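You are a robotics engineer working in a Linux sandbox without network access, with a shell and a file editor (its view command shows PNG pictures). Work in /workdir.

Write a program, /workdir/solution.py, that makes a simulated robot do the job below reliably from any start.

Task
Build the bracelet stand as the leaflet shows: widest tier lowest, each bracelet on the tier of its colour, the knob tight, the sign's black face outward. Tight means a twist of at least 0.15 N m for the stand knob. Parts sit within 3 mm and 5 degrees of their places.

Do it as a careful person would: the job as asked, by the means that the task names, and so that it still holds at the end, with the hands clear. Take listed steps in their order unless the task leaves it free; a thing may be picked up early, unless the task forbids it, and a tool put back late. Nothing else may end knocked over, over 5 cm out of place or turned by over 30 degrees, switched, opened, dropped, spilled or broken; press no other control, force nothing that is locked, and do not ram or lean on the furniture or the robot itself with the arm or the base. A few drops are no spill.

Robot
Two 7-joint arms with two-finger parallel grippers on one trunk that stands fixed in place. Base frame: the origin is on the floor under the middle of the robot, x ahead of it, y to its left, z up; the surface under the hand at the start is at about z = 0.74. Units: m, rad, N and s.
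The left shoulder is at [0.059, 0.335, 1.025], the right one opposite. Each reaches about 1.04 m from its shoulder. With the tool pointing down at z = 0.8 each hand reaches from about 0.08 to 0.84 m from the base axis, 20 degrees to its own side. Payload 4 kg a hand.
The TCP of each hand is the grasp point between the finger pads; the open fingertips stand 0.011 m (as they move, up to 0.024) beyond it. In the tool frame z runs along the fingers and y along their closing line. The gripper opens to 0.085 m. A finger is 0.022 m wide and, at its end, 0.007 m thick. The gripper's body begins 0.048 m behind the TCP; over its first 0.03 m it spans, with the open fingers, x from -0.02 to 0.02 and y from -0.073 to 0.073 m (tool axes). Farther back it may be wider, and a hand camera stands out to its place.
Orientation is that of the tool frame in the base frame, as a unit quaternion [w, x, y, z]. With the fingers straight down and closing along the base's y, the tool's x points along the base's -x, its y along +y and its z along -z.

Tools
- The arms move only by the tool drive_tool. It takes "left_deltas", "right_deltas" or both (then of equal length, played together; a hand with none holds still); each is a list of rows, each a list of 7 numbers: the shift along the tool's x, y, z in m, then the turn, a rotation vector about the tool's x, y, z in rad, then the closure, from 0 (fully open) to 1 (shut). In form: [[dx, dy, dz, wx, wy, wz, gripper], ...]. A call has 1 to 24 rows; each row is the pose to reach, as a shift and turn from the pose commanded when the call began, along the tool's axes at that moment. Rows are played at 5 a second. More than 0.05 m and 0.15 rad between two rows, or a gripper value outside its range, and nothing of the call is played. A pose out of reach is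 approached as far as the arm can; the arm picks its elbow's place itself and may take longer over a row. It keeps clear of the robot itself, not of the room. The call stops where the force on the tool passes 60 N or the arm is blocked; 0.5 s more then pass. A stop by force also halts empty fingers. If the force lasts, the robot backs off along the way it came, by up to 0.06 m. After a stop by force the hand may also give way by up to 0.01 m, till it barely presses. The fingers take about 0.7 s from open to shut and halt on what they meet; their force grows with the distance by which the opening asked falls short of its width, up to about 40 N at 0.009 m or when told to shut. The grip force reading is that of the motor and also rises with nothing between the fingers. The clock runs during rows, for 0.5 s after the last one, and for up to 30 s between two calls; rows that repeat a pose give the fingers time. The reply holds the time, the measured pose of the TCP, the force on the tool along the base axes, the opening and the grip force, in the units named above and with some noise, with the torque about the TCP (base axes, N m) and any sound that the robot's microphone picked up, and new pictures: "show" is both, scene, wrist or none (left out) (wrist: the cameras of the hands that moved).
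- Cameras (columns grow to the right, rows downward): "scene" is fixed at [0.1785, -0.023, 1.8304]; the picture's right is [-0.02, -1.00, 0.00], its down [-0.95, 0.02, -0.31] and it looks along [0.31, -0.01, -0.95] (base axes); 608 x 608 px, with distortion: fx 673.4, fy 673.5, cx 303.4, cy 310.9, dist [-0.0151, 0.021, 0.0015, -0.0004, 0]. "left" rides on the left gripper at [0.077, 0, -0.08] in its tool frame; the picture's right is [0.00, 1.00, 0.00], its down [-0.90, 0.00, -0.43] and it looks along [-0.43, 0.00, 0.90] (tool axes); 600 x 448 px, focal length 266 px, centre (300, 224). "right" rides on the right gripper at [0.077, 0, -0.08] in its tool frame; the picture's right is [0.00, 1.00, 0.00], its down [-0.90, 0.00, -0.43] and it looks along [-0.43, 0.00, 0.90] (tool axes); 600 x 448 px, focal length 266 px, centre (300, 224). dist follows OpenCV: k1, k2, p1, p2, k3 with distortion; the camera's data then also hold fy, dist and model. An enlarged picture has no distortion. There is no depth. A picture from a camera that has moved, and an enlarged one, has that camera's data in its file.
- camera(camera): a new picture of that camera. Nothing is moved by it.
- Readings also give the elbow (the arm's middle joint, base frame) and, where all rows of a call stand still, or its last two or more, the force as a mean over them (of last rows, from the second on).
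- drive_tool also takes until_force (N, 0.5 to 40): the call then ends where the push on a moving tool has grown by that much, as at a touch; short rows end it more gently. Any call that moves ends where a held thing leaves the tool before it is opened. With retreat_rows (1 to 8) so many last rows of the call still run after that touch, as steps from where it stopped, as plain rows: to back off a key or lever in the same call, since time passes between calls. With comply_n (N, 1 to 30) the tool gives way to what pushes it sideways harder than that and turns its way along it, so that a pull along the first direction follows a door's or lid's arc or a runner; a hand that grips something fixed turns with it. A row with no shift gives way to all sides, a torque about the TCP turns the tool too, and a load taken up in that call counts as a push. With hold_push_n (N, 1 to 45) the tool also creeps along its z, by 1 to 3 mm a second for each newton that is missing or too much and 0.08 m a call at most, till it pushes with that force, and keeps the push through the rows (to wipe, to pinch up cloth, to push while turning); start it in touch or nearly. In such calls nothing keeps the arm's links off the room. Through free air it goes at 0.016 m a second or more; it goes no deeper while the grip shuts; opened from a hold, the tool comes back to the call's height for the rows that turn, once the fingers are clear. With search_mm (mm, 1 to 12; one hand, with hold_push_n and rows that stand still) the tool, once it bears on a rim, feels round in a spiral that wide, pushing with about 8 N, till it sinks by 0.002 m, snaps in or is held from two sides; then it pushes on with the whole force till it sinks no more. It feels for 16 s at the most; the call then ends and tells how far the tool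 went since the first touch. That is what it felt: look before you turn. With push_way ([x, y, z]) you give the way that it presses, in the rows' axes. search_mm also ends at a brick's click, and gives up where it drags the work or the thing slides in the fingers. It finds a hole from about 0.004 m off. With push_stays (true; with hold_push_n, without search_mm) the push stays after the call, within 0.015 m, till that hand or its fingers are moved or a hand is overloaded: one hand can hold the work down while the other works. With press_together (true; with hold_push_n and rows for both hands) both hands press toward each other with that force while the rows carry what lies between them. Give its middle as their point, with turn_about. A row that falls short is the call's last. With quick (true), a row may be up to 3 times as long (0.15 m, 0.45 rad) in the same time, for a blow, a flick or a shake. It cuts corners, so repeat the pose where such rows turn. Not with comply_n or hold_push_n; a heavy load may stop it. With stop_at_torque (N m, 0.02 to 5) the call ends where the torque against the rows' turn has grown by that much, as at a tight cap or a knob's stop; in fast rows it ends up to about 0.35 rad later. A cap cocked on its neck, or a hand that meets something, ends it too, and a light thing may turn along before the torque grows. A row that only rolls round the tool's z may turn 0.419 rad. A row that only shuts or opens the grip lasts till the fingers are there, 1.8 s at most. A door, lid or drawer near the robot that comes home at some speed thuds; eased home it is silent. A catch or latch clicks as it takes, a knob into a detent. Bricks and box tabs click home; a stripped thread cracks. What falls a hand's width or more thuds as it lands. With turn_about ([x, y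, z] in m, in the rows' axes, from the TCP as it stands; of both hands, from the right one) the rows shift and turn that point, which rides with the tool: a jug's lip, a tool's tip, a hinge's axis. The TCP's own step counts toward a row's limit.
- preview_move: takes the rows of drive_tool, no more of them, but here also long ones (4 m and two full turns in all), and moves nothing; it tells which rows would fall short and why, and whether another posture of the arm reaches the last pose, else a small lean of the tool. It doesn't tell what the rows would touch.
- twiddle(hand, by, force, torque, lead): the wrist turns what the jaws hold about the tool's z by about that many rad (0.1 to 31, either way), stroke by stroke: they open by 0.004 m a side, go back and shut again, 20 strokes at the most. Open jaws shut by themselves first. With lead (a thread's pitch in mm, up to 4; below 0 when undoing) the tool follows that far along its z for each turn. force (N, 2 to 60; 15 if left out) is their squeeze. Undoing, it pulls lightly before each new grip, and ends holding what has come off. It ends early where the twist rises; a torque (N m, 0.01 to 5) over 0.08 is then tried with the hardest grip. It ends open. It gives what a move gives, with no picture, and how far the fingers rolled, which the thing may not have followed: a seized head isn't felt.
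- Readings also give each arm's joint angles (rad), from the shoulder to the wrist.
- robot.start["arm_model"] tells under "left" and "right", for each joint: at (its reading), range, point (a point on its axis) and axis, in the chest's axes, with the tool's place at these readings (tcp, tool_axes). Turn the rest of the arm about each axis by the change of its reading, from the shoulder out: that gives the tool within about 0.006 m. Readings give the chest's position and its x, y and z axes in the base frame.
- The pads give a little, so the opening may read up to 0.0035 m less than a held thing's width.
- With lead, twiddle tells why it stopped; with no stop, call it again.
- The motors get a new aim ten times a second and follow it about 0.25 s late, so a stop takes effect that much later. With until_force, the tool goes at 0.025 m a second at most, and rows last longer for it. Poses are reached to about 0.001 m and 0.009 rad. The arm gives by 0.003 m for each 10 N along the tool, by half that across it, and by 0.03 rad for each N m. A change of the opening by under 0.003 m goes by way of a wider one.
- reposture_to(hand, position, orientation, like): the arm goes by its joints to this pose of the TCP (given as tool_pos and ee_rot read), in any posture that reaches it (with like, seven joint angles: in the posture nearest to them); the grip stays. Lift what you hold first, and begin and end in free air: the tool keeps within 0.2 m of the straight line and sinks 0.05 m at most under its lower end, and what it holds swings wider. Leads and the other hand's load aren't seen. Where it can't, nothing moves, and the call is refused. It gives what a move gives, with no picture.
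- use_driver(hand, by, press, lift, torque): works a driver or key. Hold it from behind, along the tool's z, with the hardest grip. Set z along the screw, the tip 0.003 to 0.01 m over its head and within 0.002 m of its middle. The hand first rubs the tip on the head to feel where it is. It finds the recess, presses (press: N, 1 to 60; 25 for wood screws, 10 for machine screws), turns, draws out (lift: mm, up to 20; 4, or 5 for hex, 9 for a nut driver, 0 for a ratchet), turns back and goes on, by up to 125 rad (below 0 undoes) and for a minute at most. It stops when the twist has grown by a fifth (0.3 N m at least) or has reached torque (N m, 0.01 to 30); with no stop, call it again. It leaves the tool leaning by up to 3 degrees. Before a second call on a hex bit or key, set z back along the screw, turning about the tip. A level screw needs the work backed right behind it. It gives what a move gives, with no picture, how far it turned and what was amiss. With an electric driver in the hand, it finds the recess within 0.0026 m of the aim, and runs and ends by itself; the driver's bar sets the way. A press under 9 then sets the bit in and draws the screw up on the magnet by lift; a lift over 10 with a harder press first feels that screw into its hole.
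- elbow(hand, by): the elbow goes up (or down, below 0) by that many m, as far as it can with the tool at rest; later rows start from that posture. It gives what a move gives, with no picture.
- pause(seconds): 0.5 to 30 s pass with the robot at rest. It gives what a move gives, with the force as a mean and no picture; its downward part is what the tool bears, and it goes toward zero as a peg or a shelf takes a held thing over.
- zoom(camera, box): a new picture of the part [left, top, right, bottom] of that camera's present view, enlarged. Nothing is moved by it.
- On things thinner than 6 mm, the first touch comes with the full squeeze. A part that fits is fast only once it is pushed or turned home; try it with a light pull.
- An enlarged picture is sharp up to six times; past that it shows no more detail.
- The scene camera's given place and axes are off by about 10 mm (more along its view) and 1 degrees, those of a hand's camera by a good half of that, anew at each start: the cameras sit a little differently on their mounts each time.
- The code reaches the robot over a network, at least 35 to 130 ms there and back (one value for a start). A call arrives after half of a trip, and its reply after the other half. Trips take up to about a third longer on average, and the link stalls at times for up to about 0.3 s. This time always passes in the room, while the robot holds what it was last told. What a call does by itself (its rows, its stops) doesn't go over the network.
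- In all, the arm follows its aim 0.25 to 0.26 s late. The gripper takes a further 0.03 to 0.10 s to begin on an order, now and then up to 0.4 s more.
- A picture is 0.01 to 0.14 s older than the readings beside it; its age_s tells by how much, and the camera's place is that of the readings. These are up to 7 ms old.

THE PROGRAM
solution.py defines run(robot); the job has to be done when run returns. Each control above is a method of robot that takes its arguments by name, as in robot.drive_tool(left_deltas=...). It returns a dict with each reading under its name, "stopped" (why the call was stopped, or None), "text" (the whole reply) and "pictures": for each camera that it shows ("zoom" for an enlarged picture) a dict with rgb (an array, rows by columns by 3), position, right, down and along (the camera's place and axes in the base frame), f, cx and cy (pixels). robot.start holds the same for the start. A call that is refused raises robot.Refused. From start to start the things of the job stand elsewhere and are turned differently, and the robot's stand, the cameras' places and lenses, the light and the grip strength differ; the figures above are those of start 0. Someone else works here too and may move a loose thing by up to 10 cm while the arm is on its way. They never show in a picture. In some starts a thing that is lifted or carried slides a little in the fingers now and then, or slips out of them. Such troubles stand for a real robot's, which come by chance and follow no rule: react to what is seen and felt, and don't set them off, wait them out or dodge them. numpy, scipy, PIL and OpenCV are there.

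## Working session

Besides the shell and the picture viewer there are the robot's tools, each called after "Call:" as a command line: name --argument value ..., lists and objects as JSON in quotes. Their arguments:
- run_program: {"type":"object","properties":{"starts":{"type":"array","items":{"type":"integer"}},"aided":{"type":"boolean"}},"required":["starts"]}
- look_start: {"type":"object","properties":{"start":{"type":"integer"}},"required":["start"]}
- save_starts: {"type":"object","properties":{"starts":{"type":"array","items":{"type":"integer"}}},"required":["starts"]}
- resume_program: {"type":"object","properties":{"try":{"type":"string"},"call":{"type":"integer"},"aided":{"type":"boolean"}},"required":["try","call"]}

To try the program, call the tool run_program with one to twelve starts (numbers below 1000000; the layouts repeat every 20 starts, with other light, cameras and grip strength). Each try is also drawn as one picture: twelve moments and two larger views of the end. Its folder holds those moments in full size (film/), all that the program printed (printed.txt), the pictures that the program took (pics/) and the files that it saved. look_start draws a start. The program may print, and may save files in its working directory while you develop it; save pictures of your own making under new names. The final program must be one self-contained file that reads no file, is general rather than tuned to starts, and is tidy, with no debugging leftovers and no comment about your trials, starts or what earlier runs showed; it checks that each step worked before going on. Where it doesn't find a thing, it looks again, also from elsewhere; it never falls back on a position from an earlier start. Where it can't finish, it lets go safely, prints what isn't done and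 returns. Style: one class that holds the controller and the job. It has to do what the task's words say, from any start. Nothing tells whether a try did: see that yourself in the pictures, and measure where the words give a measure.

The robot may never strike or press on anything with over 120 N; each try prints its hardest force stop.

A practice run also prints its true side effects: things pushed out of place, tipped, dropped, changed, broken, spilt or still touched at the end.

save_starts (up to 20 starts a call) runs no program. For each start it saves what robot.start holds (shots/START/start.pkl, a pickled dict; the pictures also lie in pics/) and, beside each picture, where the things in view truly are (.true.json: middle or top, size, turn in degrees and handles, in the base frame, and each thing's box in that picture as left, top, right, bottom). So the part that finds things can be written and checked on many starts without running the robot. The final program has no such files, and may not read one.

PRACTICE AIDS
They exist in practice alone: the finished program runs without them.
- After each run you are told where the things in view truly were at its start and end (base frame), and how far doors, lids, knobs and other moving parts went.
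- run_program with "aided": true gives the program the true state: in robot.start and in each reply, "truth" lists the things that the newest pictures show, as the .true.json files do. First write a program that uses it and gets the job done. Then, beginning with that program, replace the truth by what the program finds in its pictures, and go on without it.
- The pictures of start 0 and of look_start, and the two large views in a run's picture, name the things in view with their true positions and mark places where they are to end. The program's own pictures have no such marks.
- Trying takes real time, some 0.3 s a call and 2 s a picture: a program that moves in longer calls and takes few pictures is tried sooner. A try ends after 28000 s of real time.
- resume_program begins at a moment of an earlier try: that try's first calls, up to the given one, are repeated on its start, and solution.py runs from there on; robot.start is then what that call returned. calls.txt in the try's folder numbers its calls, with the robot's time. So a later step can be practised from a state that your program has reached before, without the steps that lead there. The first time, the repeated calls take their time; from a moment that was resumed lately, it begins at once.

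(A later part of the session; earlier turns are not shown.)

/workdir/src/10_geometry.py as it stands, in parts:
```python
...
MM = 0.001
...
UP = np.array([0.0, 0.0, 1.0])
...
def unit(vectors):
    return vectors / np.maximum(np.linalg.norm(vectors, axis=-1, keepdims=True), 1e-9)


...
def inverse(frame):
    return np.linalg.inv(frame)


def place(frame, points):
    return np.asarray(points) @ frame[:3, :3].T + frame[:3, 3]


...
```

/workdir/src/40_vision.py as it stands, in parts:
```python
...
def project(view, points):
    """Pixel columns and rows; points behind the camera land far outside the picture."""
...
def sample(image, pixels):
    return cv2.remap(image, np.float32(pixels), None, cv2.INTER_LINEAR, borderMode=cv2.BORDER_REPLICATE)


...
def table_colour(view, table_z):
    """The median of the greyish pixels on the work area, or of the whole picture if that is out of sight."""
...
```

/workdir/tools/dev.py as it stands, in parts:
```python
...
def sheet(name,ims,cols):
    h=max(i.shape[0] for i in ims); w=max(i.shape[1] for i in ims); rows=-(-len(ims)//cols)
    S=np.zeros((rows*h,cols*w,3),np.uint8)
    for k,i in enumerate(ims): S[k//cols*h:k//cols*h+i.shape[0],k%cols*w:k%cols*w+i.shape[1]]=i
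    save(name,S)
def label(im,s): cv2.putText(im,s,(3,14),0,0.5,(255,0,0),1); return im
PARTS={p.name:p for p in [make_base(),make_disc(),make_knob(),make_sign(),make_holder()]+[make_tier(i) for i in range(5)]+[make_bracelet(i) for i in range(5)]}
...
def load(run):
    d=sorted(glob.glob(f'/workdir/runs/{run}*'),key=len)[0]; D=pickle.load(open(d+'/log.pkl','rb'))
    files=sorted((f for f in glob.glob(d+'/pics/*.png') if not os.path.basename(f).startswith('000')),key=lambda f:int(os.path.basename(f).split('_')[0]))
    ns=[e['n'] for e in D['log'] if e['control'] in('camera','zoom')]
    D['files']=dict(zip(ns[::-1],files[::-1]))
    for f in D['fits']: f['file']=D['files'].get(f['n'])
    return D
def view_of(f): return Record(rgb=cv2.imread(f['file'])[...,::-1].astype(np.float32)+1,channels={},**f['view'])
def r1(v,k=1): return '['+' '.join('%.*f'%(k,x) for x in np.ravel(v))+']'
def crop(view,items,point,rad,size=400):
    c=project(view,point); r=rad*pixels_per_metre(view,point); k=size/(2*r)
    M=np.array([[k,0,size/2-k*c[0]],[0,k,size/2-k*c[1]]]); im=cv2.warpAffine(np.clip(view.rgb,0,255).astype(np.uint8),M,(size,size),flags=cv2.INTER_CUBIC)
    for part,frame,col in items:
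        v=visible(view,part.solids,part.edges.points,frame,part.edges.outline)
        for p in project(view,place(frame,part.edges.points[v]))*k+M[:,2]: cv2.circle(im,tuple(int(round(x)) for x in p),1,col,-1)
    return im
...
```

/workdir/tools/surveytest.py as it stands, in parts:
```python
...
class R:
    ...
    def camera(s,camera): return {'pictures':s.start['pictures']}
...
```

Call:
run_program --starts '[1001,1009,4,12,374]' --aided true

```text
start 1001: the program ran to its end; ended at 1066 s after 526 calls; force stops 0; side effects: none; picture: runs/032_start1001/film.png
truly, at the start (base frame, m): stand base middle [0.454, 0.007, 0.757], turned -94.0 degrees; purple tier middle [0.358, 0.346, 0.761], turned 90.0 degrees; purple sample bracelet middle [0.481, -0.275, 0.749], turned 123.0 degrees; teal tier middle [0.461, -0.138, 0.761], turned -77.0 degrees; teal sample bracelet middle [0.326, 0.178, 0.749], turned -16.0 degrees; yellow tier middle [0.486, 0.167, 0.761], turned 154.0 degrees; yellow sample bracelet middle [0.272, -0.018, 0.749], turned 170.0 degrees; pink tier middle [0.347, -0.298, 0.761], turned -104.0 degrees; pink sample bracelet middle [0.531, 0.301, 0.749], turned 115.0 degrees; white tier middle [0.642, 0.3, 0.771], turned -92.0 degrees; white sample bracelet middle [0.618, -0.226, 0.749], turned 18.0 degrees; top disc middle [0.631, -0.092, 0.749], turned -122.0 degrees; size sign middle [0.608, 0.075, 0.77], turned -90.0 degrees; stand knob middle [0.619, 0.213, 0.75], turned -159.0 degrees; bracelet stand leaflet middle [0.818, -0.062, 0.873], turned -95.0 degrees
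truly, at the end (base frame, m): stand base middle [0.454, 0.007, 0.757], turned -94.0 degrees; purple tier middle [0.473, 0.006, 0.785], turned 86.0 degrees; purple sample bracelet middle [0.473, 0.006, 0.782], turned -5.0 degrees; teal tier middle [0.473, 0.006, 0.818], turned -94.0 degrees; teal sample bracelet middle [0.475, 0.006, 0.815], turned -3.0 degrees; yellow tier middle [0.473, 0.006, 0.851], turned 176.0 degrees; yellow sample bracelet middle [0.475, 0.006, 0.848], turned -6.0 degrees; pink tier middle [0.473, 0.006, 0.884], turned -93.0 degrees; pink sample bracelet middle [0.474, 0.006, 0.881], turned -2.0 degrees; white tier middle [0.473, 0.006, 0.927], turned -93.0 degrees; white sample bracelet middle [0.474, 0.005, 0.914], turned -5.0 degrees; top disc middle [0.473, 0.006, 0.938], turned -102.0 degrees; size sign middle [0.39, 0.012, 0.778], turned -94.0 degrees; stand knob middle [0.473, 0.006, 0.957], turned 165.0 degrees; red buckle socket middle [0.571, -0.473, 0.746], turned -175.0 degrees
The stand is built.

start 1009: the program ran to its end; ended at 332 s after 157 calls; force stops 0; side effects: none; picture: runs/032_start1009/film.png
truly, at the start (base frame, m): stand base middle [0.394, -0.15, 0.757], turned -90.0 degrees; purple tier middle [0.306, 0.225, 0.761], turned 147.0 degrees; purple sample bracelet middle [0.47, -0.521, 0.749], turned -120.0 degrees; teal tier middle [0.436, -0.303, 0.761], turned -148.0 degrees; teal sample bracelet middle [0.273, 0.037, 0.749], turned -45.0 degrees; yellow tier middle [0.452, 0.006, 0.761], turned 0.0 degrees; yellow sample bracelet middle [0.282, -0.288, 0.749], turned -96.0 degrees; pink tier middle [0.321, -0.475, 0.761], turned 116.0 degrees; pink sample bracelet middle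 [0.464, 0.134, 0.749], turned 71.0 degrees; white tier middle [0.659, 0.145, 0.771], turned 36.0 degrees; white sample bracelet middle [0.607, -0.474, 0.749], turned 22.0 degrees; top disc middle [0.568, -0.305, 0.749], turned 90.0 degrees; size sign middle [0.558, -0.075, 0.77], turned -90.0 degrees; stand knob middle [0.556, -0.2, 0.75], turned 24.0 degrees; red buckle socket middle [0.521, -0.623, 0.746], turned -175.0 degrees; thumb nut middle [0.613, -0.63, 0.747], turned -90.0 degrees
truly, at the end (base frame, m): stand base middle [0.394, -0.15, 0.757], turned -90.0 degrees; purple sample bracelet middle [0.47, -0.521, 0.749], turned -120.0 degrees; teal tier middle [0.436, -0.303, 0.761], turned -148.0 degrees; teal sample bracelet middle [0.273, 0.037, 0.749], turned -45.0 degrees; yellow tier middle [0.424, 0.048, 0.761], turned -1.0 degrees; yellow sample bracelet middle [0.282, -0.288, 0.749], turned -96.0 degrees; pink tier middle [0.321, -0.475, 0.761], turned 116.0 degrees; white tier middle [0.659, 0.145, 0.771], turned 36.0 degrees; white sample bracelet middle [0.607, -0.474, 0.749], turned 22.0 degrees; top disc middle [0.568, -0.305, 0.749], turned 90.0 degrees; size sign middle [0.558, -0.075, 0.77], turned -90.0 degrees; stand knob middle [0.556, -0.2, 0.75], turned 24.0 degrees; red buckle socket middle [0.521, -0.623, 0.746], turned -175.0 degrees
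left camera: too few of its views of the tiers agree

start 4: the program ran to its end; ended at 207 s after 97 calls; force stops 0; side effects: none; picture: runs/032_start4/film.png
truly, at the start (base frame, m): stand base middle [0.413, -0.097, 0.757], turned 90.0 degrees; purple tier middle [0.298, 0.22, 0.761], turned 0.0 degrees; purple sample bracelet middle [0.423, -0.482, 0.749], turned 175.0 degrees; teal tier middle [0.44, -0.3, 0.761], turned -1.0 degrees; teal sample bracelet middle [0.269, -0.127, 0.749], turned 73.0 degrees; yellow tier middle [0.366, 0.042, 0.761], turned -71.0 degrees; yellow sample bracelet middle [0.293, -0.3, 0.749], turned 94.0 degrees; pink tier middle [0.285, -0.442, 0.761], turned -157.0 degrees; pink sample bracelet middle [0.411, 0.201, 0.749], turned 85.0 degrees; white tier middle [0.575, 0.183, 0.771], turned 67.0 degrees; white sample bracelet middle [0.544, -0.435, 0.749], turned -153.0 degrees; top disc middle [0.575, -0.321, 0.749], turned 15.0 degrees; size sign middle [0.558, -0.025, 0.77], turned -90.0 degrees; stand knob middle [0.496, -0.213, 0.75], turned 6.0 degrees; red buckle socket middle [0.521, -0.573, 0.746], turned -175.0 degrees; thumb nut middle [0.613, -0.58, 0.747], turned -90.0 degrees
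truly, at the end (base frame, m): stand base middle [0.413, -0.097, 0.757], turned 90.0 degrees; purple tier middle [0.298, 0.22, 0.761], turned 0.0 degrees; purple sample bracelet middle [0.423, -0.482, 0.749], turned 175.0 degrees; teal tier middle [0.44, -0.3, 0.761], turned -1.0 degrees; teal sample bracelet middle [0.269, -0.127, 0.749], turned 73.0 degrees; yellow tier middle [0.366, 0.042, 0.761], turned -71.0 degrees; yellow sample bracelet middle [0.293, -0.3, 0.749], turned 94.0 degrees; pink tier middle [0.285, -0.442, 0.761], turned -157.0 degrees; pink sample bracelet middle [0.411, 0.201, 0.749], turned 85.0 degrees; white tier middle [0.575, 0.183, 0.771], turned 67.0 degrees; white sample bracelet middle [0.544, -0.435, 0.749], turned -153.0 degrees; top disc middle [0.575, -0.321, 0.749], turned 15.0 degrees; size sign middle [0.558, -0.025, 0.77], turned -90.0 degrees; stand knob middle [0.496, -0.213, 0.75], turned 6.0 degrees; red buckle socket middle [0.521, -0.573, 0.746], turned -175.0 degrees

start 12: the program ran to its end; ended at 203 s after 97 calls; force stops 0; side effects: none; picture: runs/032_start12/film.png
truly, at the start (base frame, m): stand base middle [0.36, -0.106, 0.757], turned -87.0 degrees; purple tier middle [0.293, 0.248, 0.761], turned 126.0 degrees; purple sample bracelet middle [0.416, -0.381, 0.749], turned 131.0 degrees; teal tier middle [0.402, -0.25, 0.761], turned -90.0 degrees; teal sample bracelet middle [0.282, 0.069, 0.749], turned 69.0 degrees; yellow tier middle [0.414, 0.059, 0.761], turned -97.0 degrees; yellow sample bracelet middle [0.276, -0.246, 0.749], turned 136.0 degrees; pink tier middle [0.268, -0.435, 0.761], turned 75.0 degrees; pink sample bracelet middle [0.524, 0.201, 0.749], turned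 -126.0 degrees; white tier middle [0.689, 0.209, 0.771], turned 102.0 degrees; white sample bracelet middle [0.543, -0.428, 0.749], turned -107.0 degrees; top disc middle [0.587, -0.271, 0.749], turned 173.0 degrees; size sign middle [0.558, -0.025, 0.77], turned -90.0 degrees; stand knob middle [0.594, -0.181, 0.75], turned 126.0 degrees; bracelet stand leaflet middle [0.783, -0.096, 0.873], turned -100.0 degrees; red buckle socket middle [0.521, -0.573, 0.746], turned -175.0 degrees
truly, at the end (base frame, m): stand base middle [0.36, -0.106, 0.757], turned -87.0 degrees; purple tier middle [0.293, 0.248, 0.761], turned 126.0 degrees; purple sample bracelet middle [0.416, -0.381, 0.749], turned 131.0 degrees; teal tier middle [0.402, -0.25, 0.761], turned -90.0 degrees; teal sample bracelet middle [0.282, 0.069, 0.749], turned 69.0 degrees; yellow tier middle [0.414, 0.059, 0.761], turned -97.0 degrees; yellow sample bracelet middle [0.276, -0.246, 0.749], turned 136.0 degrees; pink tier middle [0.268, -0.435, 0.761], turned 75.0 degrees; pink sample bracelet middle [0.524, 0.201, 0.749], turned -126.0 degrees; white tier middle [0.689, 0.209, 0.771], turned 102.0 degrees; white sample bracelet middle [0.543, -0.428, 0.749], turned -107.0 degrees; top disc middle [0.587, -0.271, 0.749], turned 173.0 degrees; size sign middle [0.558, -0.025, 0.77], turned -90.0 degrees; stand knob middle [0.594, -0.181, 0.75], turned 126.0 degrees; red buckle socket middle [0.521, -0.573, 0.746], turned -175.0 degrees

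start 374: the program ran to its end; ended at 274 s after 123 calls; force stops 0; side effects: none; picture: runs/032_start374/film.png
truly, at the start (base frame, m): stand base middle [0.508, -0.099, 0.757], turned -94.0 degrees; purple tier middle [0.381, 0.271, 0.761], turned -139.0 degrees; purple sample bracelet middle [0.509, -0.419, 0.749], turned 128.0 degrees; teal tier middle [0.536, -0.248, 0.761], turned -85.0 degrees; teal sample bracelet middle [0.43, 0.069, 0.749], turned 120.0 degrees; yellow tier middle [0.562, 0.042, 0.761], turned -76.0 degrees; yellow sample bracelet middle [0.401, -0.246, 0.749], turned -131.0 degrees; pink tier middle [0.376, -0.387, 0.761], turned -106.0 degrees; pink sample bracelet middle [0.53, 0.231, 0.749], turned 94.0 degrees; white tier middle [0.797, 0.134, 0.771], turned 175.0 degrees; white sample bracelet middle [0.646, -0.427, 0.749], turned -37.0 degrees; top disc middle [0.662, -0.145, 0.749], turned -105.0 degrees; size sign middle [0.658, -0.025, 0.77], turned -90.0 degrees; stand knob middle [0.38, -0.085, 0.75], turned 115.0 degrees; red buckle socket middle [0.621, -0.573, 0.746], turned -175.0 degrees; thumb nut middle [0.713, -0.58, 0.747], turned -90.0 degrees
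truly, at the end (base frame, m): stand base middle [0.508, -0.099, 0.757], turned -94.0 degrees; purple tier middle [0.381, 0.271, 0.761], turned -139.0 degrees; purple sample bracelet middle [0.509, -0.419, 0.749], turned 128.0 degrees; teal tier middle [0.536, -0.248, 0.761], turned -85.0 degrees; teal sample bracelet middle [0.43, 0.069, 0.749], turned 120.0 degrees; yellow tier middle [0.562, 0.042, 0.761], turned -76.0 degrees; yellow sample bracelet middle [0.401, -0.246, 0.749], turned -131.0 degrees; pink tier middle [0.376, -0.387, 0.761], turned -106.0 degrees; pink sample bracelet middle [0.53, 0.231, 0.749], turned 94.0 degrees; white sample bracelet middle [0.646, -0.427, 0.749], turned -37.0 degrees; top disc middle [0.662, -0.145, 0.749], turned -105.0 degrees; size sign middle [0.658, -0.025, 0.77], turned -90.0 degrees; stand knob middle [0.38, -0.085, 0.75], turned 115.0 degrees
```

```bash
cd /workdir && grep -E "adjust|==== |fit (base|.* tier|top disc)|measure_held|set_down|work_in|inspect|!!" runs/032_start1001/dev.txt | awk '$1>50 || /adjust/' | awk '{k=$3" "$4" "$5" "$6; if ($4=="base") {if (k==p) next}; p=k; print}' | cut -c1-150 | head -150
```

```text
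  30   72.0    adjust [-3.06 4.20 1.81] [-0.33 0.02 0.56] z 0.7494 px [0.09 0.12 0.08 0.09 0.20 0.27 0.32 0.26 0.08 0.41 0.68 0.27]
  30   72.0    adjust [-3.06 4.20 1.81] [-0.33 0.02 0.56] z 0.7494 px [0.09 0.12 0.08 0.09 0.20 0.27 0.32 0.26 0.08 0.41 0.68 0.27]
  53  108.4    fit teal tier pic 53 share 0.92 moved [0.2 -0.7 -0.8] err[-7.7 4.1 -0.6] yaw-13.0 tilt 0/0
  53  108.4    fit teal tier pic 53 share 0.92 moved [-1.8 3.3 -0.8] err[-7.7 4.1 -0.5] yaw-13.0 tilt 0/0
  53  108.4    fit pink tier pic 53 share 1.00 moved [-0.3 -0.6 -1.9] err[-7.4 2.7 -1.7] yaw+14.0 tilt 0/0
  53  108.4    fit pink tier pic 53 share 1.00 moved [-2.3 3.4 -1.9] err[-7.4 2.7 -1.7] yaw+14.0 tilt 0/0
  55  119.4    adjust [-3.50 -4.89 -5.49] [-0.05 0.16 0.41] z 0.7492 px [0.35 0.11 0.22 0.06 0.25 0.26 0.19 0.06 0.11 0.20 0.25 0.30]
  55  119.4    adjust [-3.50 -4.89 -5.49] [-0.05 0.16 0.41] z 0.7492 px [0.35 0.11 0.22 0.06 0.25 0.26 0.19 0.06 0.11 0.20 0.25 0.30]
  57  120.8    fit base pic 57 share 0.74 moved [-0.7 -0.8 -0.0] err[-1.7 -30.5 -0.0] yaw+0.6 tilt 0/0
  57  120.8    adjust [-11.35 4.70 -1.06] [-0.20 -0.97 0.18] z 0.7494 px [0.01 0.06 0.01 0.03 0.03]
  57  120.8 ==== begin purple tier cpu 17 real 141
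  59  124.5    fit base pic 59 share 0.69 moved [-1.1 -1.8 -0.0] err[-0.0 0.5 -0.0] yaw+0.8 tilt 0/0
  62  131.9    fit purple tier pic 62 share 0.70 moved [0.3 -0.9 -0.0] err[0.3 -0.9 -0.1] yaw+0.0 tilt 0/0
  62  131.9    fit purple tier pic 62 share 0.70 moved [0.2 1.1 -0.0] err[0.2 -0.9 -0.0] yaw+0.0 tilt 0/0
  63  131.9    fit purple tier pic 63 share 0.92 moved [-0.1 0.4 -0.1] err[0.1 -0.5 -0.2] yaw+0.0 tilt 0/0
  66  136.2    fit purple tier pic 66 share 0.98 moved [-0.2 0.3 -0.1] err[-0.1 -0.3 -0.3] yaw-0.0 tilt 0/0
  73  147.3    fit purple tier pic 73 share 0.89 moved [-0.3 0.5 -0.7] err[-0.2 0.6 -0.9] yaw-0.1 tilt 1/0
  73  147.3 measure_held local [2.4 0.1 36.0] lean 0.6
  73  147.3    fit base pic 73 share 0.76 moved [0.5 -0.2 -0.0] err[0.5 0.3 -0.0] yaw+0.2 tilt 0/0
  77  154.2 set_down True off [-1.0 0.5 -0.3]
  84  162.1    fit purple tier pic 84 share 0.89 moved [0.6 -0.6 -0.2] err[0.3 -0.2 -0.7] yaw-0.9 tilt 0/0
  84  162.1 inspect == purple tier True 0.19 seen [-1.1 -0.3 -0.7] [0.3 0.2 -0.2] TRUE off seat [-1.0 0.3 0.0] yaw 1 tilt 0; base [473 6]
  86  171.3 ==== begin purple bracelet cpu 23 real 200
  88  172.4    fit base pic 88 share 0.77 moved [0.9 -1.8 -0.0] err[-0.1 0.6 -0.0] yaw+0.9 tilt 0/0
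 104  197.6 measure_held local [0.8 -0.1 18.2] lean 0.4
 104  197.6    fit base pic 104 share 0.96 moved [-0.6 0.1 0.1] err[-0.1 0.5 0.0] yaw+0.5 tilt 0/0
 104  197.6    fit purple tier pic 104 share 1.00 moved [-0.5 0.1 -0.1] err[0.4 0.3 -0.1] yaw-0.5 tilt 0/0
 110  208.2 set_down True off [-0.5 0.1 -0.9]
 116  213.3 inspect == purple bracelet True 0.35 seen [-1.0 0.3 -0.8] [0.2 0.3 0.1] TRUE off seat [-2.2 0.4 -0.2] yaw -1 tilt 0; base [473 6]
 118  224.1 ==== begin teal tier cpu 28 real 280
 120  225.1    fit base pic 120 share 0.77 moved [0.9 -1.8 -0.0] err[-0.1 0.5 -0.1] yaw+0.8 tilt 0/0
 123  231.9    fit teal tier pic 123 share 0.94 moved [-1.0 -0.4 -0.1] err[-0.0 -0.4 -0.1] yaw-13.0 tilt 0/0
 123  231.9    fit teal tier pic 123 share 0.94 moved [1.0 -0.4 -0.1] err[-0.0 -0.4 -0.1] yaw-13.0 tilt 0/0
 124  231.9    fit teal tier pic 124 share 0.98 moved [-0.0 0.2 -0.1] err[-0.0 -0.3 -0.2] yaw-13.0 tilt 0/0
 127  236.2    fit teal tier pic 127 share 0.99 moved [0.1 -0.0 -0.1] err[0.1 -0.3 -0.3] yaw+0.0 tilt 0/0
 134  246.5    fit teal tier pic 134 share 0.86 moved [0.1 -0.4 -0.1] err[0.3 -0.4 -0.4] yaw-0.4 tilt 0/0
 134  246.5 measure_held local [-0.4 -0.1 34.8] lean 0.2
 134  246.5    fit base pic 134 share 0.93 moved [0.2 -0.2 -0.1] err[-0.3 0.4 -0.2] yaw+0.7 tilt 0/0
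 134  246.5    fit purple tier pic 134 share 1.00 moved [-0.2 0.1 -0.0] err[0.5 0.2 -0.2] yaw-0.3 tilt 0/0
 140  256.0 work_in True off [1.0 -0.4 -0.3]
 140  256.0 set_down True off [1.0 -0.4 -0.3]
 148  267.6    fit teal tier pic 148 share 1.00 moved [-0.4 0.2 -1.8] err[-0.5 0.1 -0.6] yaw+1.2 tilt 0/0
 148  267.6 inspect == teal tier True 0.11 seen [0.1 -0.1 -0.4] [0.3 0.2 -0.5] TRUE off seat [0.0 0.3 0.0] yaw -1 tilt 0; base [473 6]
 150  274.8 ==== begin teal bracelet cpu 32 real 356
 152  275.9    fit base pic 152 share 0.84 moved [1.0 -2.0 -0.0] err[0.0 0.4 -0.2] yaw+0.7 tilt 0/0
 167  301.2 measure_held local [-0.1 -0.2 17.9] lean 0.9
 167  301.2    fit base pic 167 share 0.99 moved [-0.0 -0.0 0.1] err[-0.5 0.5 -0.1] yaw+0.5 tilt 0/0
 167  301.2    fit teal tier pic 167 share 1.00 moved [0.1 -0.0 -0.1] err[-0.4 0.1 -0.2] yaw+1.5 tilt 0/0
 170  308.9 set_down True off [-0.3 -0.1 -0.9]
 176  313.8 inspect == teal bracelet True 0.40 seen [0.5 -0.1 -1.0] [0.0 0.1 2.0] TRUE off seat [-0.2 0.4 -0.2] yaw 1 tilt 0; base [473 6]
 178  321.8 ==== begin yellow tier cpu 37 real 421
 180  322.9    fit base pic 180 share 0.83 moved [1.0 -2.0 -0.0] err[-0.0 0.3 -0.2] yaw+0.7 tilt 0/0
 183  329.8    fit yellow tier pic 183 share 0.79 moved [0.4 0.8 -0.1] err[0.4 -0.2 -0.1] yaw+26.0 tilt 0/0
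 183  329.8    fit yellow tier pic 183 share 0.79 moved [0.4 0.8 -0.1] err[0.4 -0.2 -0.1] yaw+26.0 tilt 0/0
 184  329.8    fit yellow tier pic 184 share 0.95 moved [-0.1 -0.2 -0.1] err[0.3 -0.4 -0.2] yaw+26.0 tilt 0/0
 187  334.2    fit yellow tier pic 187 share 0.85 moved [-0.1 0.4 -0.1] err[0.1 -0.0 -0.3] yaw+1.5 tilt 0/0
 194  344.7    fit yellow tier pic 194 share 0.95 moved [0.3 1.0 -0.1] err[0.2 0.2 -0.7] yaw+2.4 tilt 1/0
 194  344.7 measure_held local [0.6 0.2 35.1] lean 0.7
 194  344.7    fit base pic 194 share 0.79 moved [0.2 -0.4 -0.1] err[-0.2 0.1 -0.4] yaw+0.4 tilt 0/0
 194  344.7    fit teal tier pic 194 share 0.69 moved [-0.0 -0.3 -0.1] err[-0.2 -0.6 -0.4] yaw+1.4 tilt 0/0
 202  357.2 work_in True off [-0.2 0.4 -0.0]
 202  357.2 set_down True off [-0.2 0.4 -0.0]
 211  372.2    fit yellow tier pic 211 share 1.00 moved [-0.4 -0.8 -0.5] err[-0.6 -0.4 -1.0] yaw+2.4 tilt 0/0
 211  372.2 inspect == yellow tier True 0.16 seen [-0.4 0.1 -0.5] [0.0 0.1 5.1] TRUE off seat [0.0 0.3 0.0] yaw 3 tilt 0; base [473 6]
 213  378.9 ==== begin yellow bracelet cpu 41 real 515
 215  379.9    fit base pic 215 share 0.85 moved [1.0 -0.0 -0.0] err[0.1 0.3 -0.4] yaw+0.7 tilt 0/0
 231  408.5 measure_held local [0.0 -0.1 17.2] lean 0.2
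 231  408.5    fit base pic 231 share 0.81 moved [0.0 0.2 -0.1] err[-0.1 -0.0 -0.6] yaw+0.5 tilt 0/0
 231  408.5    fit yellow tier pic 231 share 1.00 moved [-0.2 0.0 -0.0] err[-0.4 -0.4 -0.6] yaw-2.5 tilt 0/0
 236  417.8 set_down True off [-0.1 0.6 -0.6]
 242  423.5 inspect == yellow bracelet True 0.47 seen [-0.7 1.2 -0.5] [-0.2 0.1 0.1] TRUE off seat [-0.2 0.5 -0.2] yaw 0 tilt 0; base [473 6]
 244  434.6 ==== begin pink tier cpu 46 real 582
 246  435.7    fit base pic 246 share 0.84 moved [1.1 -0.1 -0.0] err[0.1 0.2 -0.6] yaw+0.7 tilt 0/0
 249  441.8    fit pink tier pic 249 share 0.95 moved [-1.1 1.6 -0.1] err[-0.1 -0.4 -0.1] yaw+14.0 tilt 0/0
 249  441.8    fit pink tier pic 249 share 0.95 moved [0.8 -0.4 -0.1] err[-0.2 -0.4 -0.1] yaw+14.0 tilt 0/0
 250  441.8    fit pink tier pic 250 share 0.96 moved [0.1 0.0 -0.1] err[-0.1 -0.4 -0.2] yaw+14.0 tilt 0/0
 253  446.7    fit pink tier pic 253 share 0.93 moved [-0.5 0.0 -0.1] err[-0.6 -0.4 -0.3] yaw+0.3 tilt 0/0
 260  457.8    fit pink tier pic 260 share 0.96 moved [-0.2 -0.5 -0.3] err[-0.7 -0.2 0.0] yaw+0.4 tilt 0/0
 260  457.8 measure_held local [5.0 -0.2 37.0] lean 0.3
 260  457.8    fit base pic 260 share 0.85 moved [0.4 0.1 0.0] err[0.1 0.1 -0.6] yaw+0.5 tilt 0/0
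 260  457.8    fit yellow tier pic 260 share 0.98 moved [-0.5 -0.4 0.0] err[-0.5 -0.7 -0.6] yaw-2.5 tilt 0/0
 266  468.0 work_in True off [-0.2 0.9 0.2]
 266  468.0 set_down True off [-0.2 0.9 0.2]
 277  488.6    fit pink tier pic 277 share 0.99 moved [0.1 0.4 -0.2] err[-0.6 0.3 -0.3] yaw-0.3 tilt 0/0
 277  488.6 inspect == pink tier True 0.07 seen [-0.1 -0.1 0.2] [0.3 -0.2 -0.8] TRUE off seat [0.1 -0.7 0.0] yaw 0 tilt 0; base [473 6]
 279  497.1 ==== begin pink bracelet cpu 50 real 677
 281  498.2    fit base pic 281 share 0.87 moved [1.1 -0.0 -0.0] err[0.1 0.3 -0.6] yaw+0.8 tilt 0/0
 296  522.8 measure_held local [-0.6 0.3 19.8] lean 0.3
 296  522.8    fit base pic 296 share 0.87 moved [0.0 0.5 0.0] err[-0.4 0.1 -0.6] yaw+0.4 tilt 0/0
 296  522.8    fit pink tier pic 296 share 1.00 moved [-0.0 -0.6 -0.1] err[-0.5 0.2 -0.7] yaw+0.4 tilt 0/0
 300  531.2 set_down True off [1.7 -1.1 -0.1]
 306  536.4 inspect == pink bracelet False 0.81 seen [2.0 0.2 -0.2] [-0.0 -0.0 -4.1] TRUE off seat [2.0 -1.3 -0.2] yaw -3 tilt 0; base [473 6]
 316  549.2 set_down True off [-0.3 0.0 -0.3]
 322  554.1 inspect == pink bracelet True 0.43 seen [-0.6 1.1 -0.4] [-0.0 -0.0 0.1] TRUE off seat [-1.1 -0.6 -0.2] yaw 1 tilt 0; base [473 6]
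 324  561.0 ==== begin white tier cpu 55 real 757
 326  562.1    fit base pic 326 share 0.87 moved [1.1 -0.1 -0.0] err[0.2 0.3 -0.7] yaw+0.7 tilt 0/0
 329  568.6    fit white tier pic 329 share 0.77 moved [-0.6 0.2 -0.1] err[-0.6 0.2 -0.1] yaw+2.0 tilt 0/0
 329  568.6    fit white tier pic 329 share 0.76 moved [1.4 2.2 -0.1] err[-0.6 0.2 -0.1] yaw+2.0 tilt 0/0
 330  568.6    fit white tier pic 330 share 0.96 moved [0.4 0.2 0.0] err[-0.2 0.4 -0.1] yaw+2.0 tilt 0/0
 333  573.0    fit white tier pic 333 share 0.87 moved [-0.2 -0.2 -0.1] err[-0.4 0.2 -0.2] yaw+1.3 tilt 0/0
 340  584.1    fit white tier pic 340 share 0.86 moved [-0.1 0.4 -0.5] err[0.1 0.6 0.5] yaw+1.5 tilt 0/0
 340  584.1 measure_held local [-0.6 0.2 36.5] lean 0.4
 340  584.1    fit base pic 340 share 0.85 moved [-0.2 0.5 0.0] err[-0.6 0.1 -0.7] yaw+0.5 tilt 0/0
 340  584.1    fit pink tier pic 340 share 1.00 moved [0.3 -0.6 -0.1] err[-0.4 0.1 -0.7] yaw+1.5 tilt 0/0
 343  590.3 set_down True off [0.0 0.1 0.5]
 355  613.0    fit white tier pic 355 share 0.94 moved [-0.1 -0.4 1.1] err[-0.5 -0.3 1.1] yaw-1.2 tilt 0/0
 355  613.0 inspect == white tier True 0.52 seen [0.9 -0.4 1.8] [-0.3 0.2 -2.8] TRUE off seat [1.1 -0.6 0.0] yaw -1 tilt 0; base [473 6]
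 357  619.5 ==== begin white bracelet cpu 60 real 871
 359  620.6    fit base pic 359 share 0.87 moved [1.2 -0.1 -0.0] err[0.2 0.3 -0.7] yaw+0.7 tilt 0/0
 374  645.1 measure_held local [-0.2 -0.1 18.9] lean 0.7
 374  645.1    fit base pic 374 share 0.78 moved [0.5 0.5 0.2] err[0.2 -0.0 -0.6] yaw+0.8 tilt 0/0
 374  645.1    fit white tier pic 374 share 0.94 moved [0.7 -0.6 0.1] err[-0.2 0.0 -0.5] yaw+1.8 tilt 0/0
 380  656.5 set_down True off [0.2 0.5 -0.0]
 386  661.3 inspect == white bracelet False 0.75 seen [0.5 1.8 -0.1] [-0.3 -0.2 3.7] TRUE off seat [0.8 0.5 -0.2] yaw 1 tilt 0; base [473 6]
 397  674.6 set_down True off [-0.0 -0.2 -0.2]
 403  679.6 inspect == white bracelet True 0.24 seen [0.3 0.7 -0.2] [-0.1 0.3 -0.2] TRUE off seat [-0.1 -0.4 -0.2] yaw -3 tilt 0; base [473 6]
 405  690.5 ==== begin top disc cpu 66 real 987
 407  691.5    fit base pic 407 share 0.86 moved [1.1 -0.1 -0.0] err[0.1 0.2 -0.5] yaw+0.7 tilt 0/0
 411  700.1    fit top disc pic 411 share 0.99 moved [-1.4 -1.9 -0.0] err[-0.4 0.1 -0.1] yaw+2.0 tilt 0/0
 411  700.1    fit top disc pic 411 share 0.99 moved [2.6 0.2 -0.0] err[-0.4 0.2 -0.1] yaw+2.0 tilt 0/0
 412  700.1    fit top disc pic 412 share 0.79 moved [-0.0 -0.0 -0.0] err[-0.4 0.1 -0.1] yaw+2.0 tilt 0/0
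 415  704.7    fit top disc pic 415 share 0.87 moved [0.0 -0.3 -0.0] err[-0.4 -0.1 -0.1] yaw+2.0 tilt 0/0
 423  716.6    fit top disc pic 423 share 0.98 moved [0.7 -0.5 -0.5] err[1.0 -1.0 -0.1] yaw-4.1 tilt 0/0
 423  716.6 measure_held local [-1.0 -0.1 31.6] lean 0.2
 423  716.6    fit base pic 423 share 0.87 moved [-1.0 0.7 0.1] err[-0.1 0.1 -0.5] yaw+0.5 tilt 0/0
 423  716.6    fit white tier pic 423 share 0.98 moved [0.8 -0.6 -0.0] err[-0.3 0.1 -0.5] yaw+1.5 tilt 0/0
 428  726.5 set_down True off [0.6 -0.7 0.1]
 433  731.5    fit top disc pic 433 share 0.64 moved [-0.3 0.3 -0.0] err[-0.1 -0.3 -0.4] yaw-4.6 tilt 0/0
 433  731.5 inspect == top disc True 0.07 seen [0.2 -0.5 0.1] [0.2 0.0 -0.1] TRUE off seat [0.9 -0.9 0.0] yaw 5 tilt 0; base [473 6]
 435  737.7 ==== begin knob cpu 71 real 1076
 437  738.8    fit base pic 437 share 0.85 moved [1.1 -0.0 -0.0] err[0.1 0.3 -0.5] yaw+0.8 tilt 0/0
 452  762.4 measure_held local [-0.2 0.0 28.3] lean 0.0
 452  762.4    fit base pic 452 share 0.69 moved [-1.0 -0.2 -0.0] err[-0.3 -0.7 -0.5] yaw+0.2 tilt 0/0
 452  762.4    fit top disc pic 452 share 0.52 moved [1.0 -0.1 -0.0] err[-0.4 -0.1 -0.5] yaw-4.8 tilt 0/0
 479  981.1 inspect == knob True 0.31 seen [-0.9 0.1 1.1] [-0.0 -0.0 15.0] TRUE off seat [-0.1 0.3 -0.0] yaw 4 tilt 0; base [473 6]
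 481  988.4 ==== begin sign cpu 75 real 1893
 483  989.4    fit base pic 483 share 0.87 moved [1.1 0.1 -0.0] err[0.2 0.4 -0.5] yaw+0.7 tilt 0/0
 500 1019.5    fit base pic 500 share 0.95 moved [-1.1 1.4 -0.1] err[-0.4 0.6 -0.6] yaw+1.0 tilt 0/0
 507 1030.4    fit base pic 507 share 0.83 moved [0.1 -0.0 0.0] err[-0.3 0.5 -0.6] yaw+0.4 tilt 0/0
 523 1057.7    fit base pic 523 share 0.70 moved [0.9 0.5 -0.1] err[0.6 1.0 -0.7] yaw+0.8 tilt 0/0
 524 1057.7 inspect == sign True 0.13 seen [0.1 0.4 0.1] [0.1 -0.7 -0.0] TRUE off seat [-0.2 0.5 0.0] yaw 0 tilt 0; base [473 6]
```

```bash
cd /workdir && for s in 1009 4 12 374; do echo == $s; grep -E "#### sign|!!|adjust" runs/032_start$s/dev.txt | cut -c1-220; done; cat > /tmp/f.py <<'E'
exec(open('/workdir/tools/dev.py').read())
ims=[]
for s in (1009,4,12,374):
    D=load(f'032_start{s}')
    for f in D['fits']:
        if 'face' in f:
            v=view_of(f); sg=PARTS['sign']; F=f['found']
            eye=place(inverse(F),v.camera[:3,3]); side=np.sign(eye[0]); teye=place(inverse(f['truth']),v.camera[:3,3])
            pts=np.mgrid[0:1,-28:29:2,20:47:2].reshape(3,-1).T*MM+(side*2.6*MM,0,0)
            c=sample(v.rgb,project(v,place(F,pts))[None])[0]; m=np.median(c,0); t=table_colour(v,0.74)
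            txt='%s fl%d sh%.2f true %s cos %.2f'%(s,f['face'],f['share'],'wood' if teye[0]>0 else 'black',abs(unit(eye-UP*0.03)[0]))
            print(txt,r1(m/t,2),r1(m/f['table'],2),r1(t,0),r1(f['table'],0),'err',r1((F-f['truth'])[:2,3]*1e3))
            ims.append(label(crop(v,[(sg,F,(0,255,0))],place(F,sg.middle),0.055,220),txt[:16]))
sheet('/workdir/pics/faces.png',ims,8)
E
python3 /tmp/f.py
```

```text
== 1009
  38   96.2    adjust [6.83 -3.28 3.67] [0.39 -0.79 -0.18] z 0.7472 px [0.07 7.03 0.08 0.19 0.35 0.19 6.51 1.81 4.67 61.87 0.46 61.65]
  38   96.2 !! calibrate too few of its views of the tiers agree
  72  165.9    adjust [0.15 -2.58 -1.86] [0.47 0.27 0.51] z 0.7492 px [0.26 0.26 0.09 0.14 0.37 0.27 0.49 0.40 0.04 0.13 0.26 0.14 0.24 0.03]
  72  165.9    adjust [0.15 -2.58 -1.86] [0.47 0.27 0.51] z 0.7492 px [0.26 0.26 0.09 0.14 0.37 0.27 0.49 0.40 0.04 0.13 0.26 0.14 0.24 0.03]
 105  230.5    adjust [-3.06 0.24 6.51] [0.01 0.64 -0.35] z 0.7490 px [0.30 0.10 0.15 0.16 0.36 0.11 0.19 0.21 0.19 0.21 0.10]
 105  230.5    adjust [-3.06 0.24 6.51] [0.01 0.64 -0.35] z 0.7490 px [0.30 0.10 0.15 0.16 0.36 0.11 0.19 0.21 0.19 0.21 0.10]
 115  247.8 #### sign err[0.0 -1.0 -0.2] yaw-174.0 tilt 0/0
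== 4
  30   76.1    adjust [-2.71 -4.16 -0.03] [0.17 0.31 0.27] z 0.7492 px [0.79 0.13 0.17 0.29 0.75 0.29 0.13 0.63 0.31 0.10 0.04 0.05]
  30   76.1    adjust [-2.71 -4.16 -0.03] [0.17 0.31 0.27] z 0.7492 px [0.79 0.13 0.17 0.29 0.75 0.29 0.13 0.63 0.31 0.10 0.04 0.05]
  55  123.3    adjust [3.43 2.13 2.95] [-0.58 0.34 0.22] z 0.7495 px [0.20 0.15 0.37 0.18 0.25 0.88 0.05 0.67 0.28 0.02 0.12]
  55  123.3    adjust [3.43 2.13 2.95] [-0.58 0.34 0.22] z 0.7495 px [0.20 0.15 0.37 0.18 0.25 0.88 0.05 0.67 0.28 0.02 0.12]
  57  124.6    adjust [3.75 -16.48 9.28] [1.08 0.29 -0.95] z 0.7492 px [0.02 0.07 0.05 0.02 0.01]
  59  128.2 #### sign err[0.0 -1.0 0.3] yaw+0.0 tilt 0/0
== 12
  30   70.8    adjust [-0.44 1.71 2.22] [-0.29 -0.00 0.12] z 0.7493 px [0.45 0.24 0.11 0.17 0.00 0.10 0.22 0.31 0.14 0.07 0.31]
  30   70.8    adjust [-0.44 1.71 2.22] [-0.29 -0.00 0.12] z 0.7493 px [0.45 0.24 0.11 0.17 0.00 0.10 0.22 0.31 0.14 0.07 0.31]
  55  116.9    adjust [-6.14 3.34 2.77] [-0.77 -0.24 -0.29] z 0.7491 px [0.31 0.14 0.15 0.50 0.35 0.10 0.37 0.41 0.41 0.07]
  55  116.9    adjust [-6.14 3.34 2.77] [-0.77 -0.24 -0.29] z 0.7491 px [0.31 0.14 0.15 0.50 0.35 0.10 0.37 0.41 0.41 0.07]
  57  118.4    adjust [-6.80 1.88 5.16] [-0.33 0.08 0.12] z 0.7493 px [0.03 0.01 0.03 0.03 0.03]
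  59  122.0 #### sign err[0.0 -1.0 -0.1] yaw+0.0 tilt 0/0
== 374
  37   91.1    adjust [1.73 2.63 7.49] [0.38 -0.47 0.28] z 0.7489 px [0.37 0.07 0.06 0.13 0.33 0.26 0.46 0.33 0.10 0.27]
  37   91.1    adjust [1.73 2.63 7.49] [0.38 -0.47 0.28] z 0.7489 px [0.37 0.07 0.06 0.13 0.33 0.26 0.46 0.33 0.10 0.27]
  70  159.7    adjust [1.02 -2.85 3.43] [0.76 0.06 -0.59] z 0.7488 px [0.25 0.29 0.21 0.02 0.25 0.72 0.13 0.10 0.00 0.27 0.12]
  70  159.7    adjust [1.02 -2.85 3.43] [0.76 0.06 -0.59] z 0.7488 px [0.25 0.29 0.21 0.02 0.25 0.72 0.13 0.10 0.00 0.27 0.12]
  80  176.9 #### sign err[2.0 1.0 -0.4] yaw+0.0 tilt 0/0
1009 fl0 sh0.83 true black cos 0.74 [0.24 0.25 0.28] [0.27 0.28 0.31] [181 184 177] [161 164 162] err [1.4 -0.1]
1009 fl0 sh0.51 true wood cos 0.23 [0.88 0.76 0.59] [0.88 0.76 0.59] [161 164 161] [160 163 162] err [-0.5 0.3]
1009 fl1 sh0.57 true wood cos 0.40 [0.81 0.69 0.51] [0.82 0.70 0.52] [174 178 177] [171 175 175] err [0.2 -0.1]
1009 fl1 sh0.70 true wood cos 0.36 [0.78 0.67 0.50] [0.71 0.60 0.45] [163 166 166] [180 185 185] err [-0.0 0.1]
1009 fl0 sh0.72 true black cos 0.40 [0.30 0.30 0.32] [0.30 0.29 0.30] [132 136 134] [135 140 140] err [-0.1 0.4]
1009 fl0 sh0.72 true black cos 0.18 [0.52 0.49 0.39] [0.49 0.46 0.36] [147 151 150] [156 162 163] err [0.2 -0.3]
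1009 fl1 sh0.59 true wood cos 0.37 [0.80 0.69 0.51] [0.80 0.69 0.51] [140 144 144] [140 144 144] err [-0.3 0.6]
1009 fl1 sh0.56 true wood cos 0.32 [0.89 0.76 0.57] [0.83 0.71 0.53] [142 147 148] [152 158 159] err [-0.4 0.2]
4 fl0 sh0.84 true black cos 0.74 [0.20 0.21 0.22] [0.21 0.21 0.23] [218 212 204] [213 208 199] err [0.2 0.1]
4 fl0 sh0.77 true black cos 0.37 [0.22 0.22 0.23] [0.22 0.21 0.22] [180 174 166] [185 179 172] err [0.1 -0.3]
4 fl1 sh0.71 true wood cos 0.41 [0.77 0.66 0.48] [0.78 0.67 0.49] [196 189 183] [192 186 180] err [-0.1 -0.2]
4 fl1 sh0.72 true wood cos 0.36 [0.73 0.63 0.46] [0.74 0.64 0.48] [221 215 209] [216 211 204] err [0.0 -0.4]
4 fl0 sh0.78 true black cos 0.72 [0.22 0.23 0.25] [0.23 0.23 0.25] [256 256 255] [254 255 254] err [0.2 0.3]
4 fl0 sh0.77 true black cos 0.35 [0.25 0.24 0.25] [0.24 0.24 0.25] [235 237 236] [241 243 243] err [0.2 0.4]
4 fl1 sh0.70 true wood cos 0.39 [0.86 0.74 0.56] [0.78 0.66 0.49] [205 205 204] [227 229 229] err [0.1 0.3]
4 fl1 sh0.68 true wood cos 0.34 [0.72 0.62 0.47] [0.81 0.70 0.53] [241 243 243] [215 214 214] err [-0.4 0.1]
12 fl0 sh0.84 true black cos 0.72 [0.26 0.27 0.29] [0.27 0.28 0.31] [161 164 159] [153 156 152] err [-0.3 0.1]
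12 fl0 sh0.76 true black cos 0.35 [0.32 0.32 0.33] [0.33 0.33 0.34] [153 155 149] [147 149 145] err [-0.1 -0.5]
12 fl1 sh0.66 true wood cos 0.38 [0.80 0.68 0.49] [0.89 0.74 0.54] [160 163 159] [145 149 145] err [0.2 -0.2]
12 fl1 sh0.67 true wood cos 0.35 [0.76 0.65 0.48] [0.75 0.64 0.47] [159 163 159] [161 165 161] err [0.1 0.2]
12 fl0 sh0.84 true black cos 0.71 [0.25 0.26 0.29] [0.24 0.25 0.27] [145 150 145] [154 159 153] err [0.1 -0.1]
12 fl0 sh0.75 true black cos 0.38 [0.30 0.30 0.31] [0.33 0.33 0.34] [171 177 172] [155 161 156] err [-0.3 0.3]
12 fl1 sh0.54 true wood cos 0.37 [0.84 0.72 0.52] [0.91 0.78 0.57] [160 165 160] [147 152 146] err [-1.0 0.4]
12 fl1 sh0.58 true wood cos 0.37 [0.79 0.67 0.50] [0.85 0.73 0.53] [158 163 157] [147 151 146] err [0.3 0.5]
374 fl0 sh0.77 true black cos 0.69 [0.22 0.23 0.24] [0.20 0.21 0.22] [155 160 153] [169 175 171] err [-0.3 -0.3]
374 fl0 sh0.72 true black cos 0.18 [0.50 0.46 0.36] [0.56 0.51 0.40] [170 178 174] [153 159 155] err [-0.0 0.7]
374 fl1 sh0.70 true wood cos 0.08 [0.89 0.79 0.64] [0.82 0.72 0.58] [134 137 132] [144 149 145] err [0.2 0.3]
374 fl1 sh0.60 true wood cos 0.18 [0.85 0.74 0.58] [0.84 0.74 0.58] [166 173 170] [167 174 170] err [0.2 0.5]
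374 fl0 sh0.83 true black cos 0.71 [0.23 0.24 0.26] [0.21 0.22 0.23] [159 167 161] [172 181 179] err [-0.1 0.3]
374 fl0 sh0.71 true black cos 0.20 [0.34 0.31 0.29] [0.32 0.30 0.28] [160 169 166] [167 176 172] err [0.1 -0.7]
374 fl1 sh0.61 true wood cos 0.39 [0.91 0.77 0.58] [0.87 0.74 0.55] [140 148 145] [146 155 153] err [0.5 0.2]
374 fl1 sh0.53 true black cos 0.50 [0.24 0.24 0.26] [0.24 0.24 0.25] [154 163 159] [157 165 161] err [-0.4 0.4]
```

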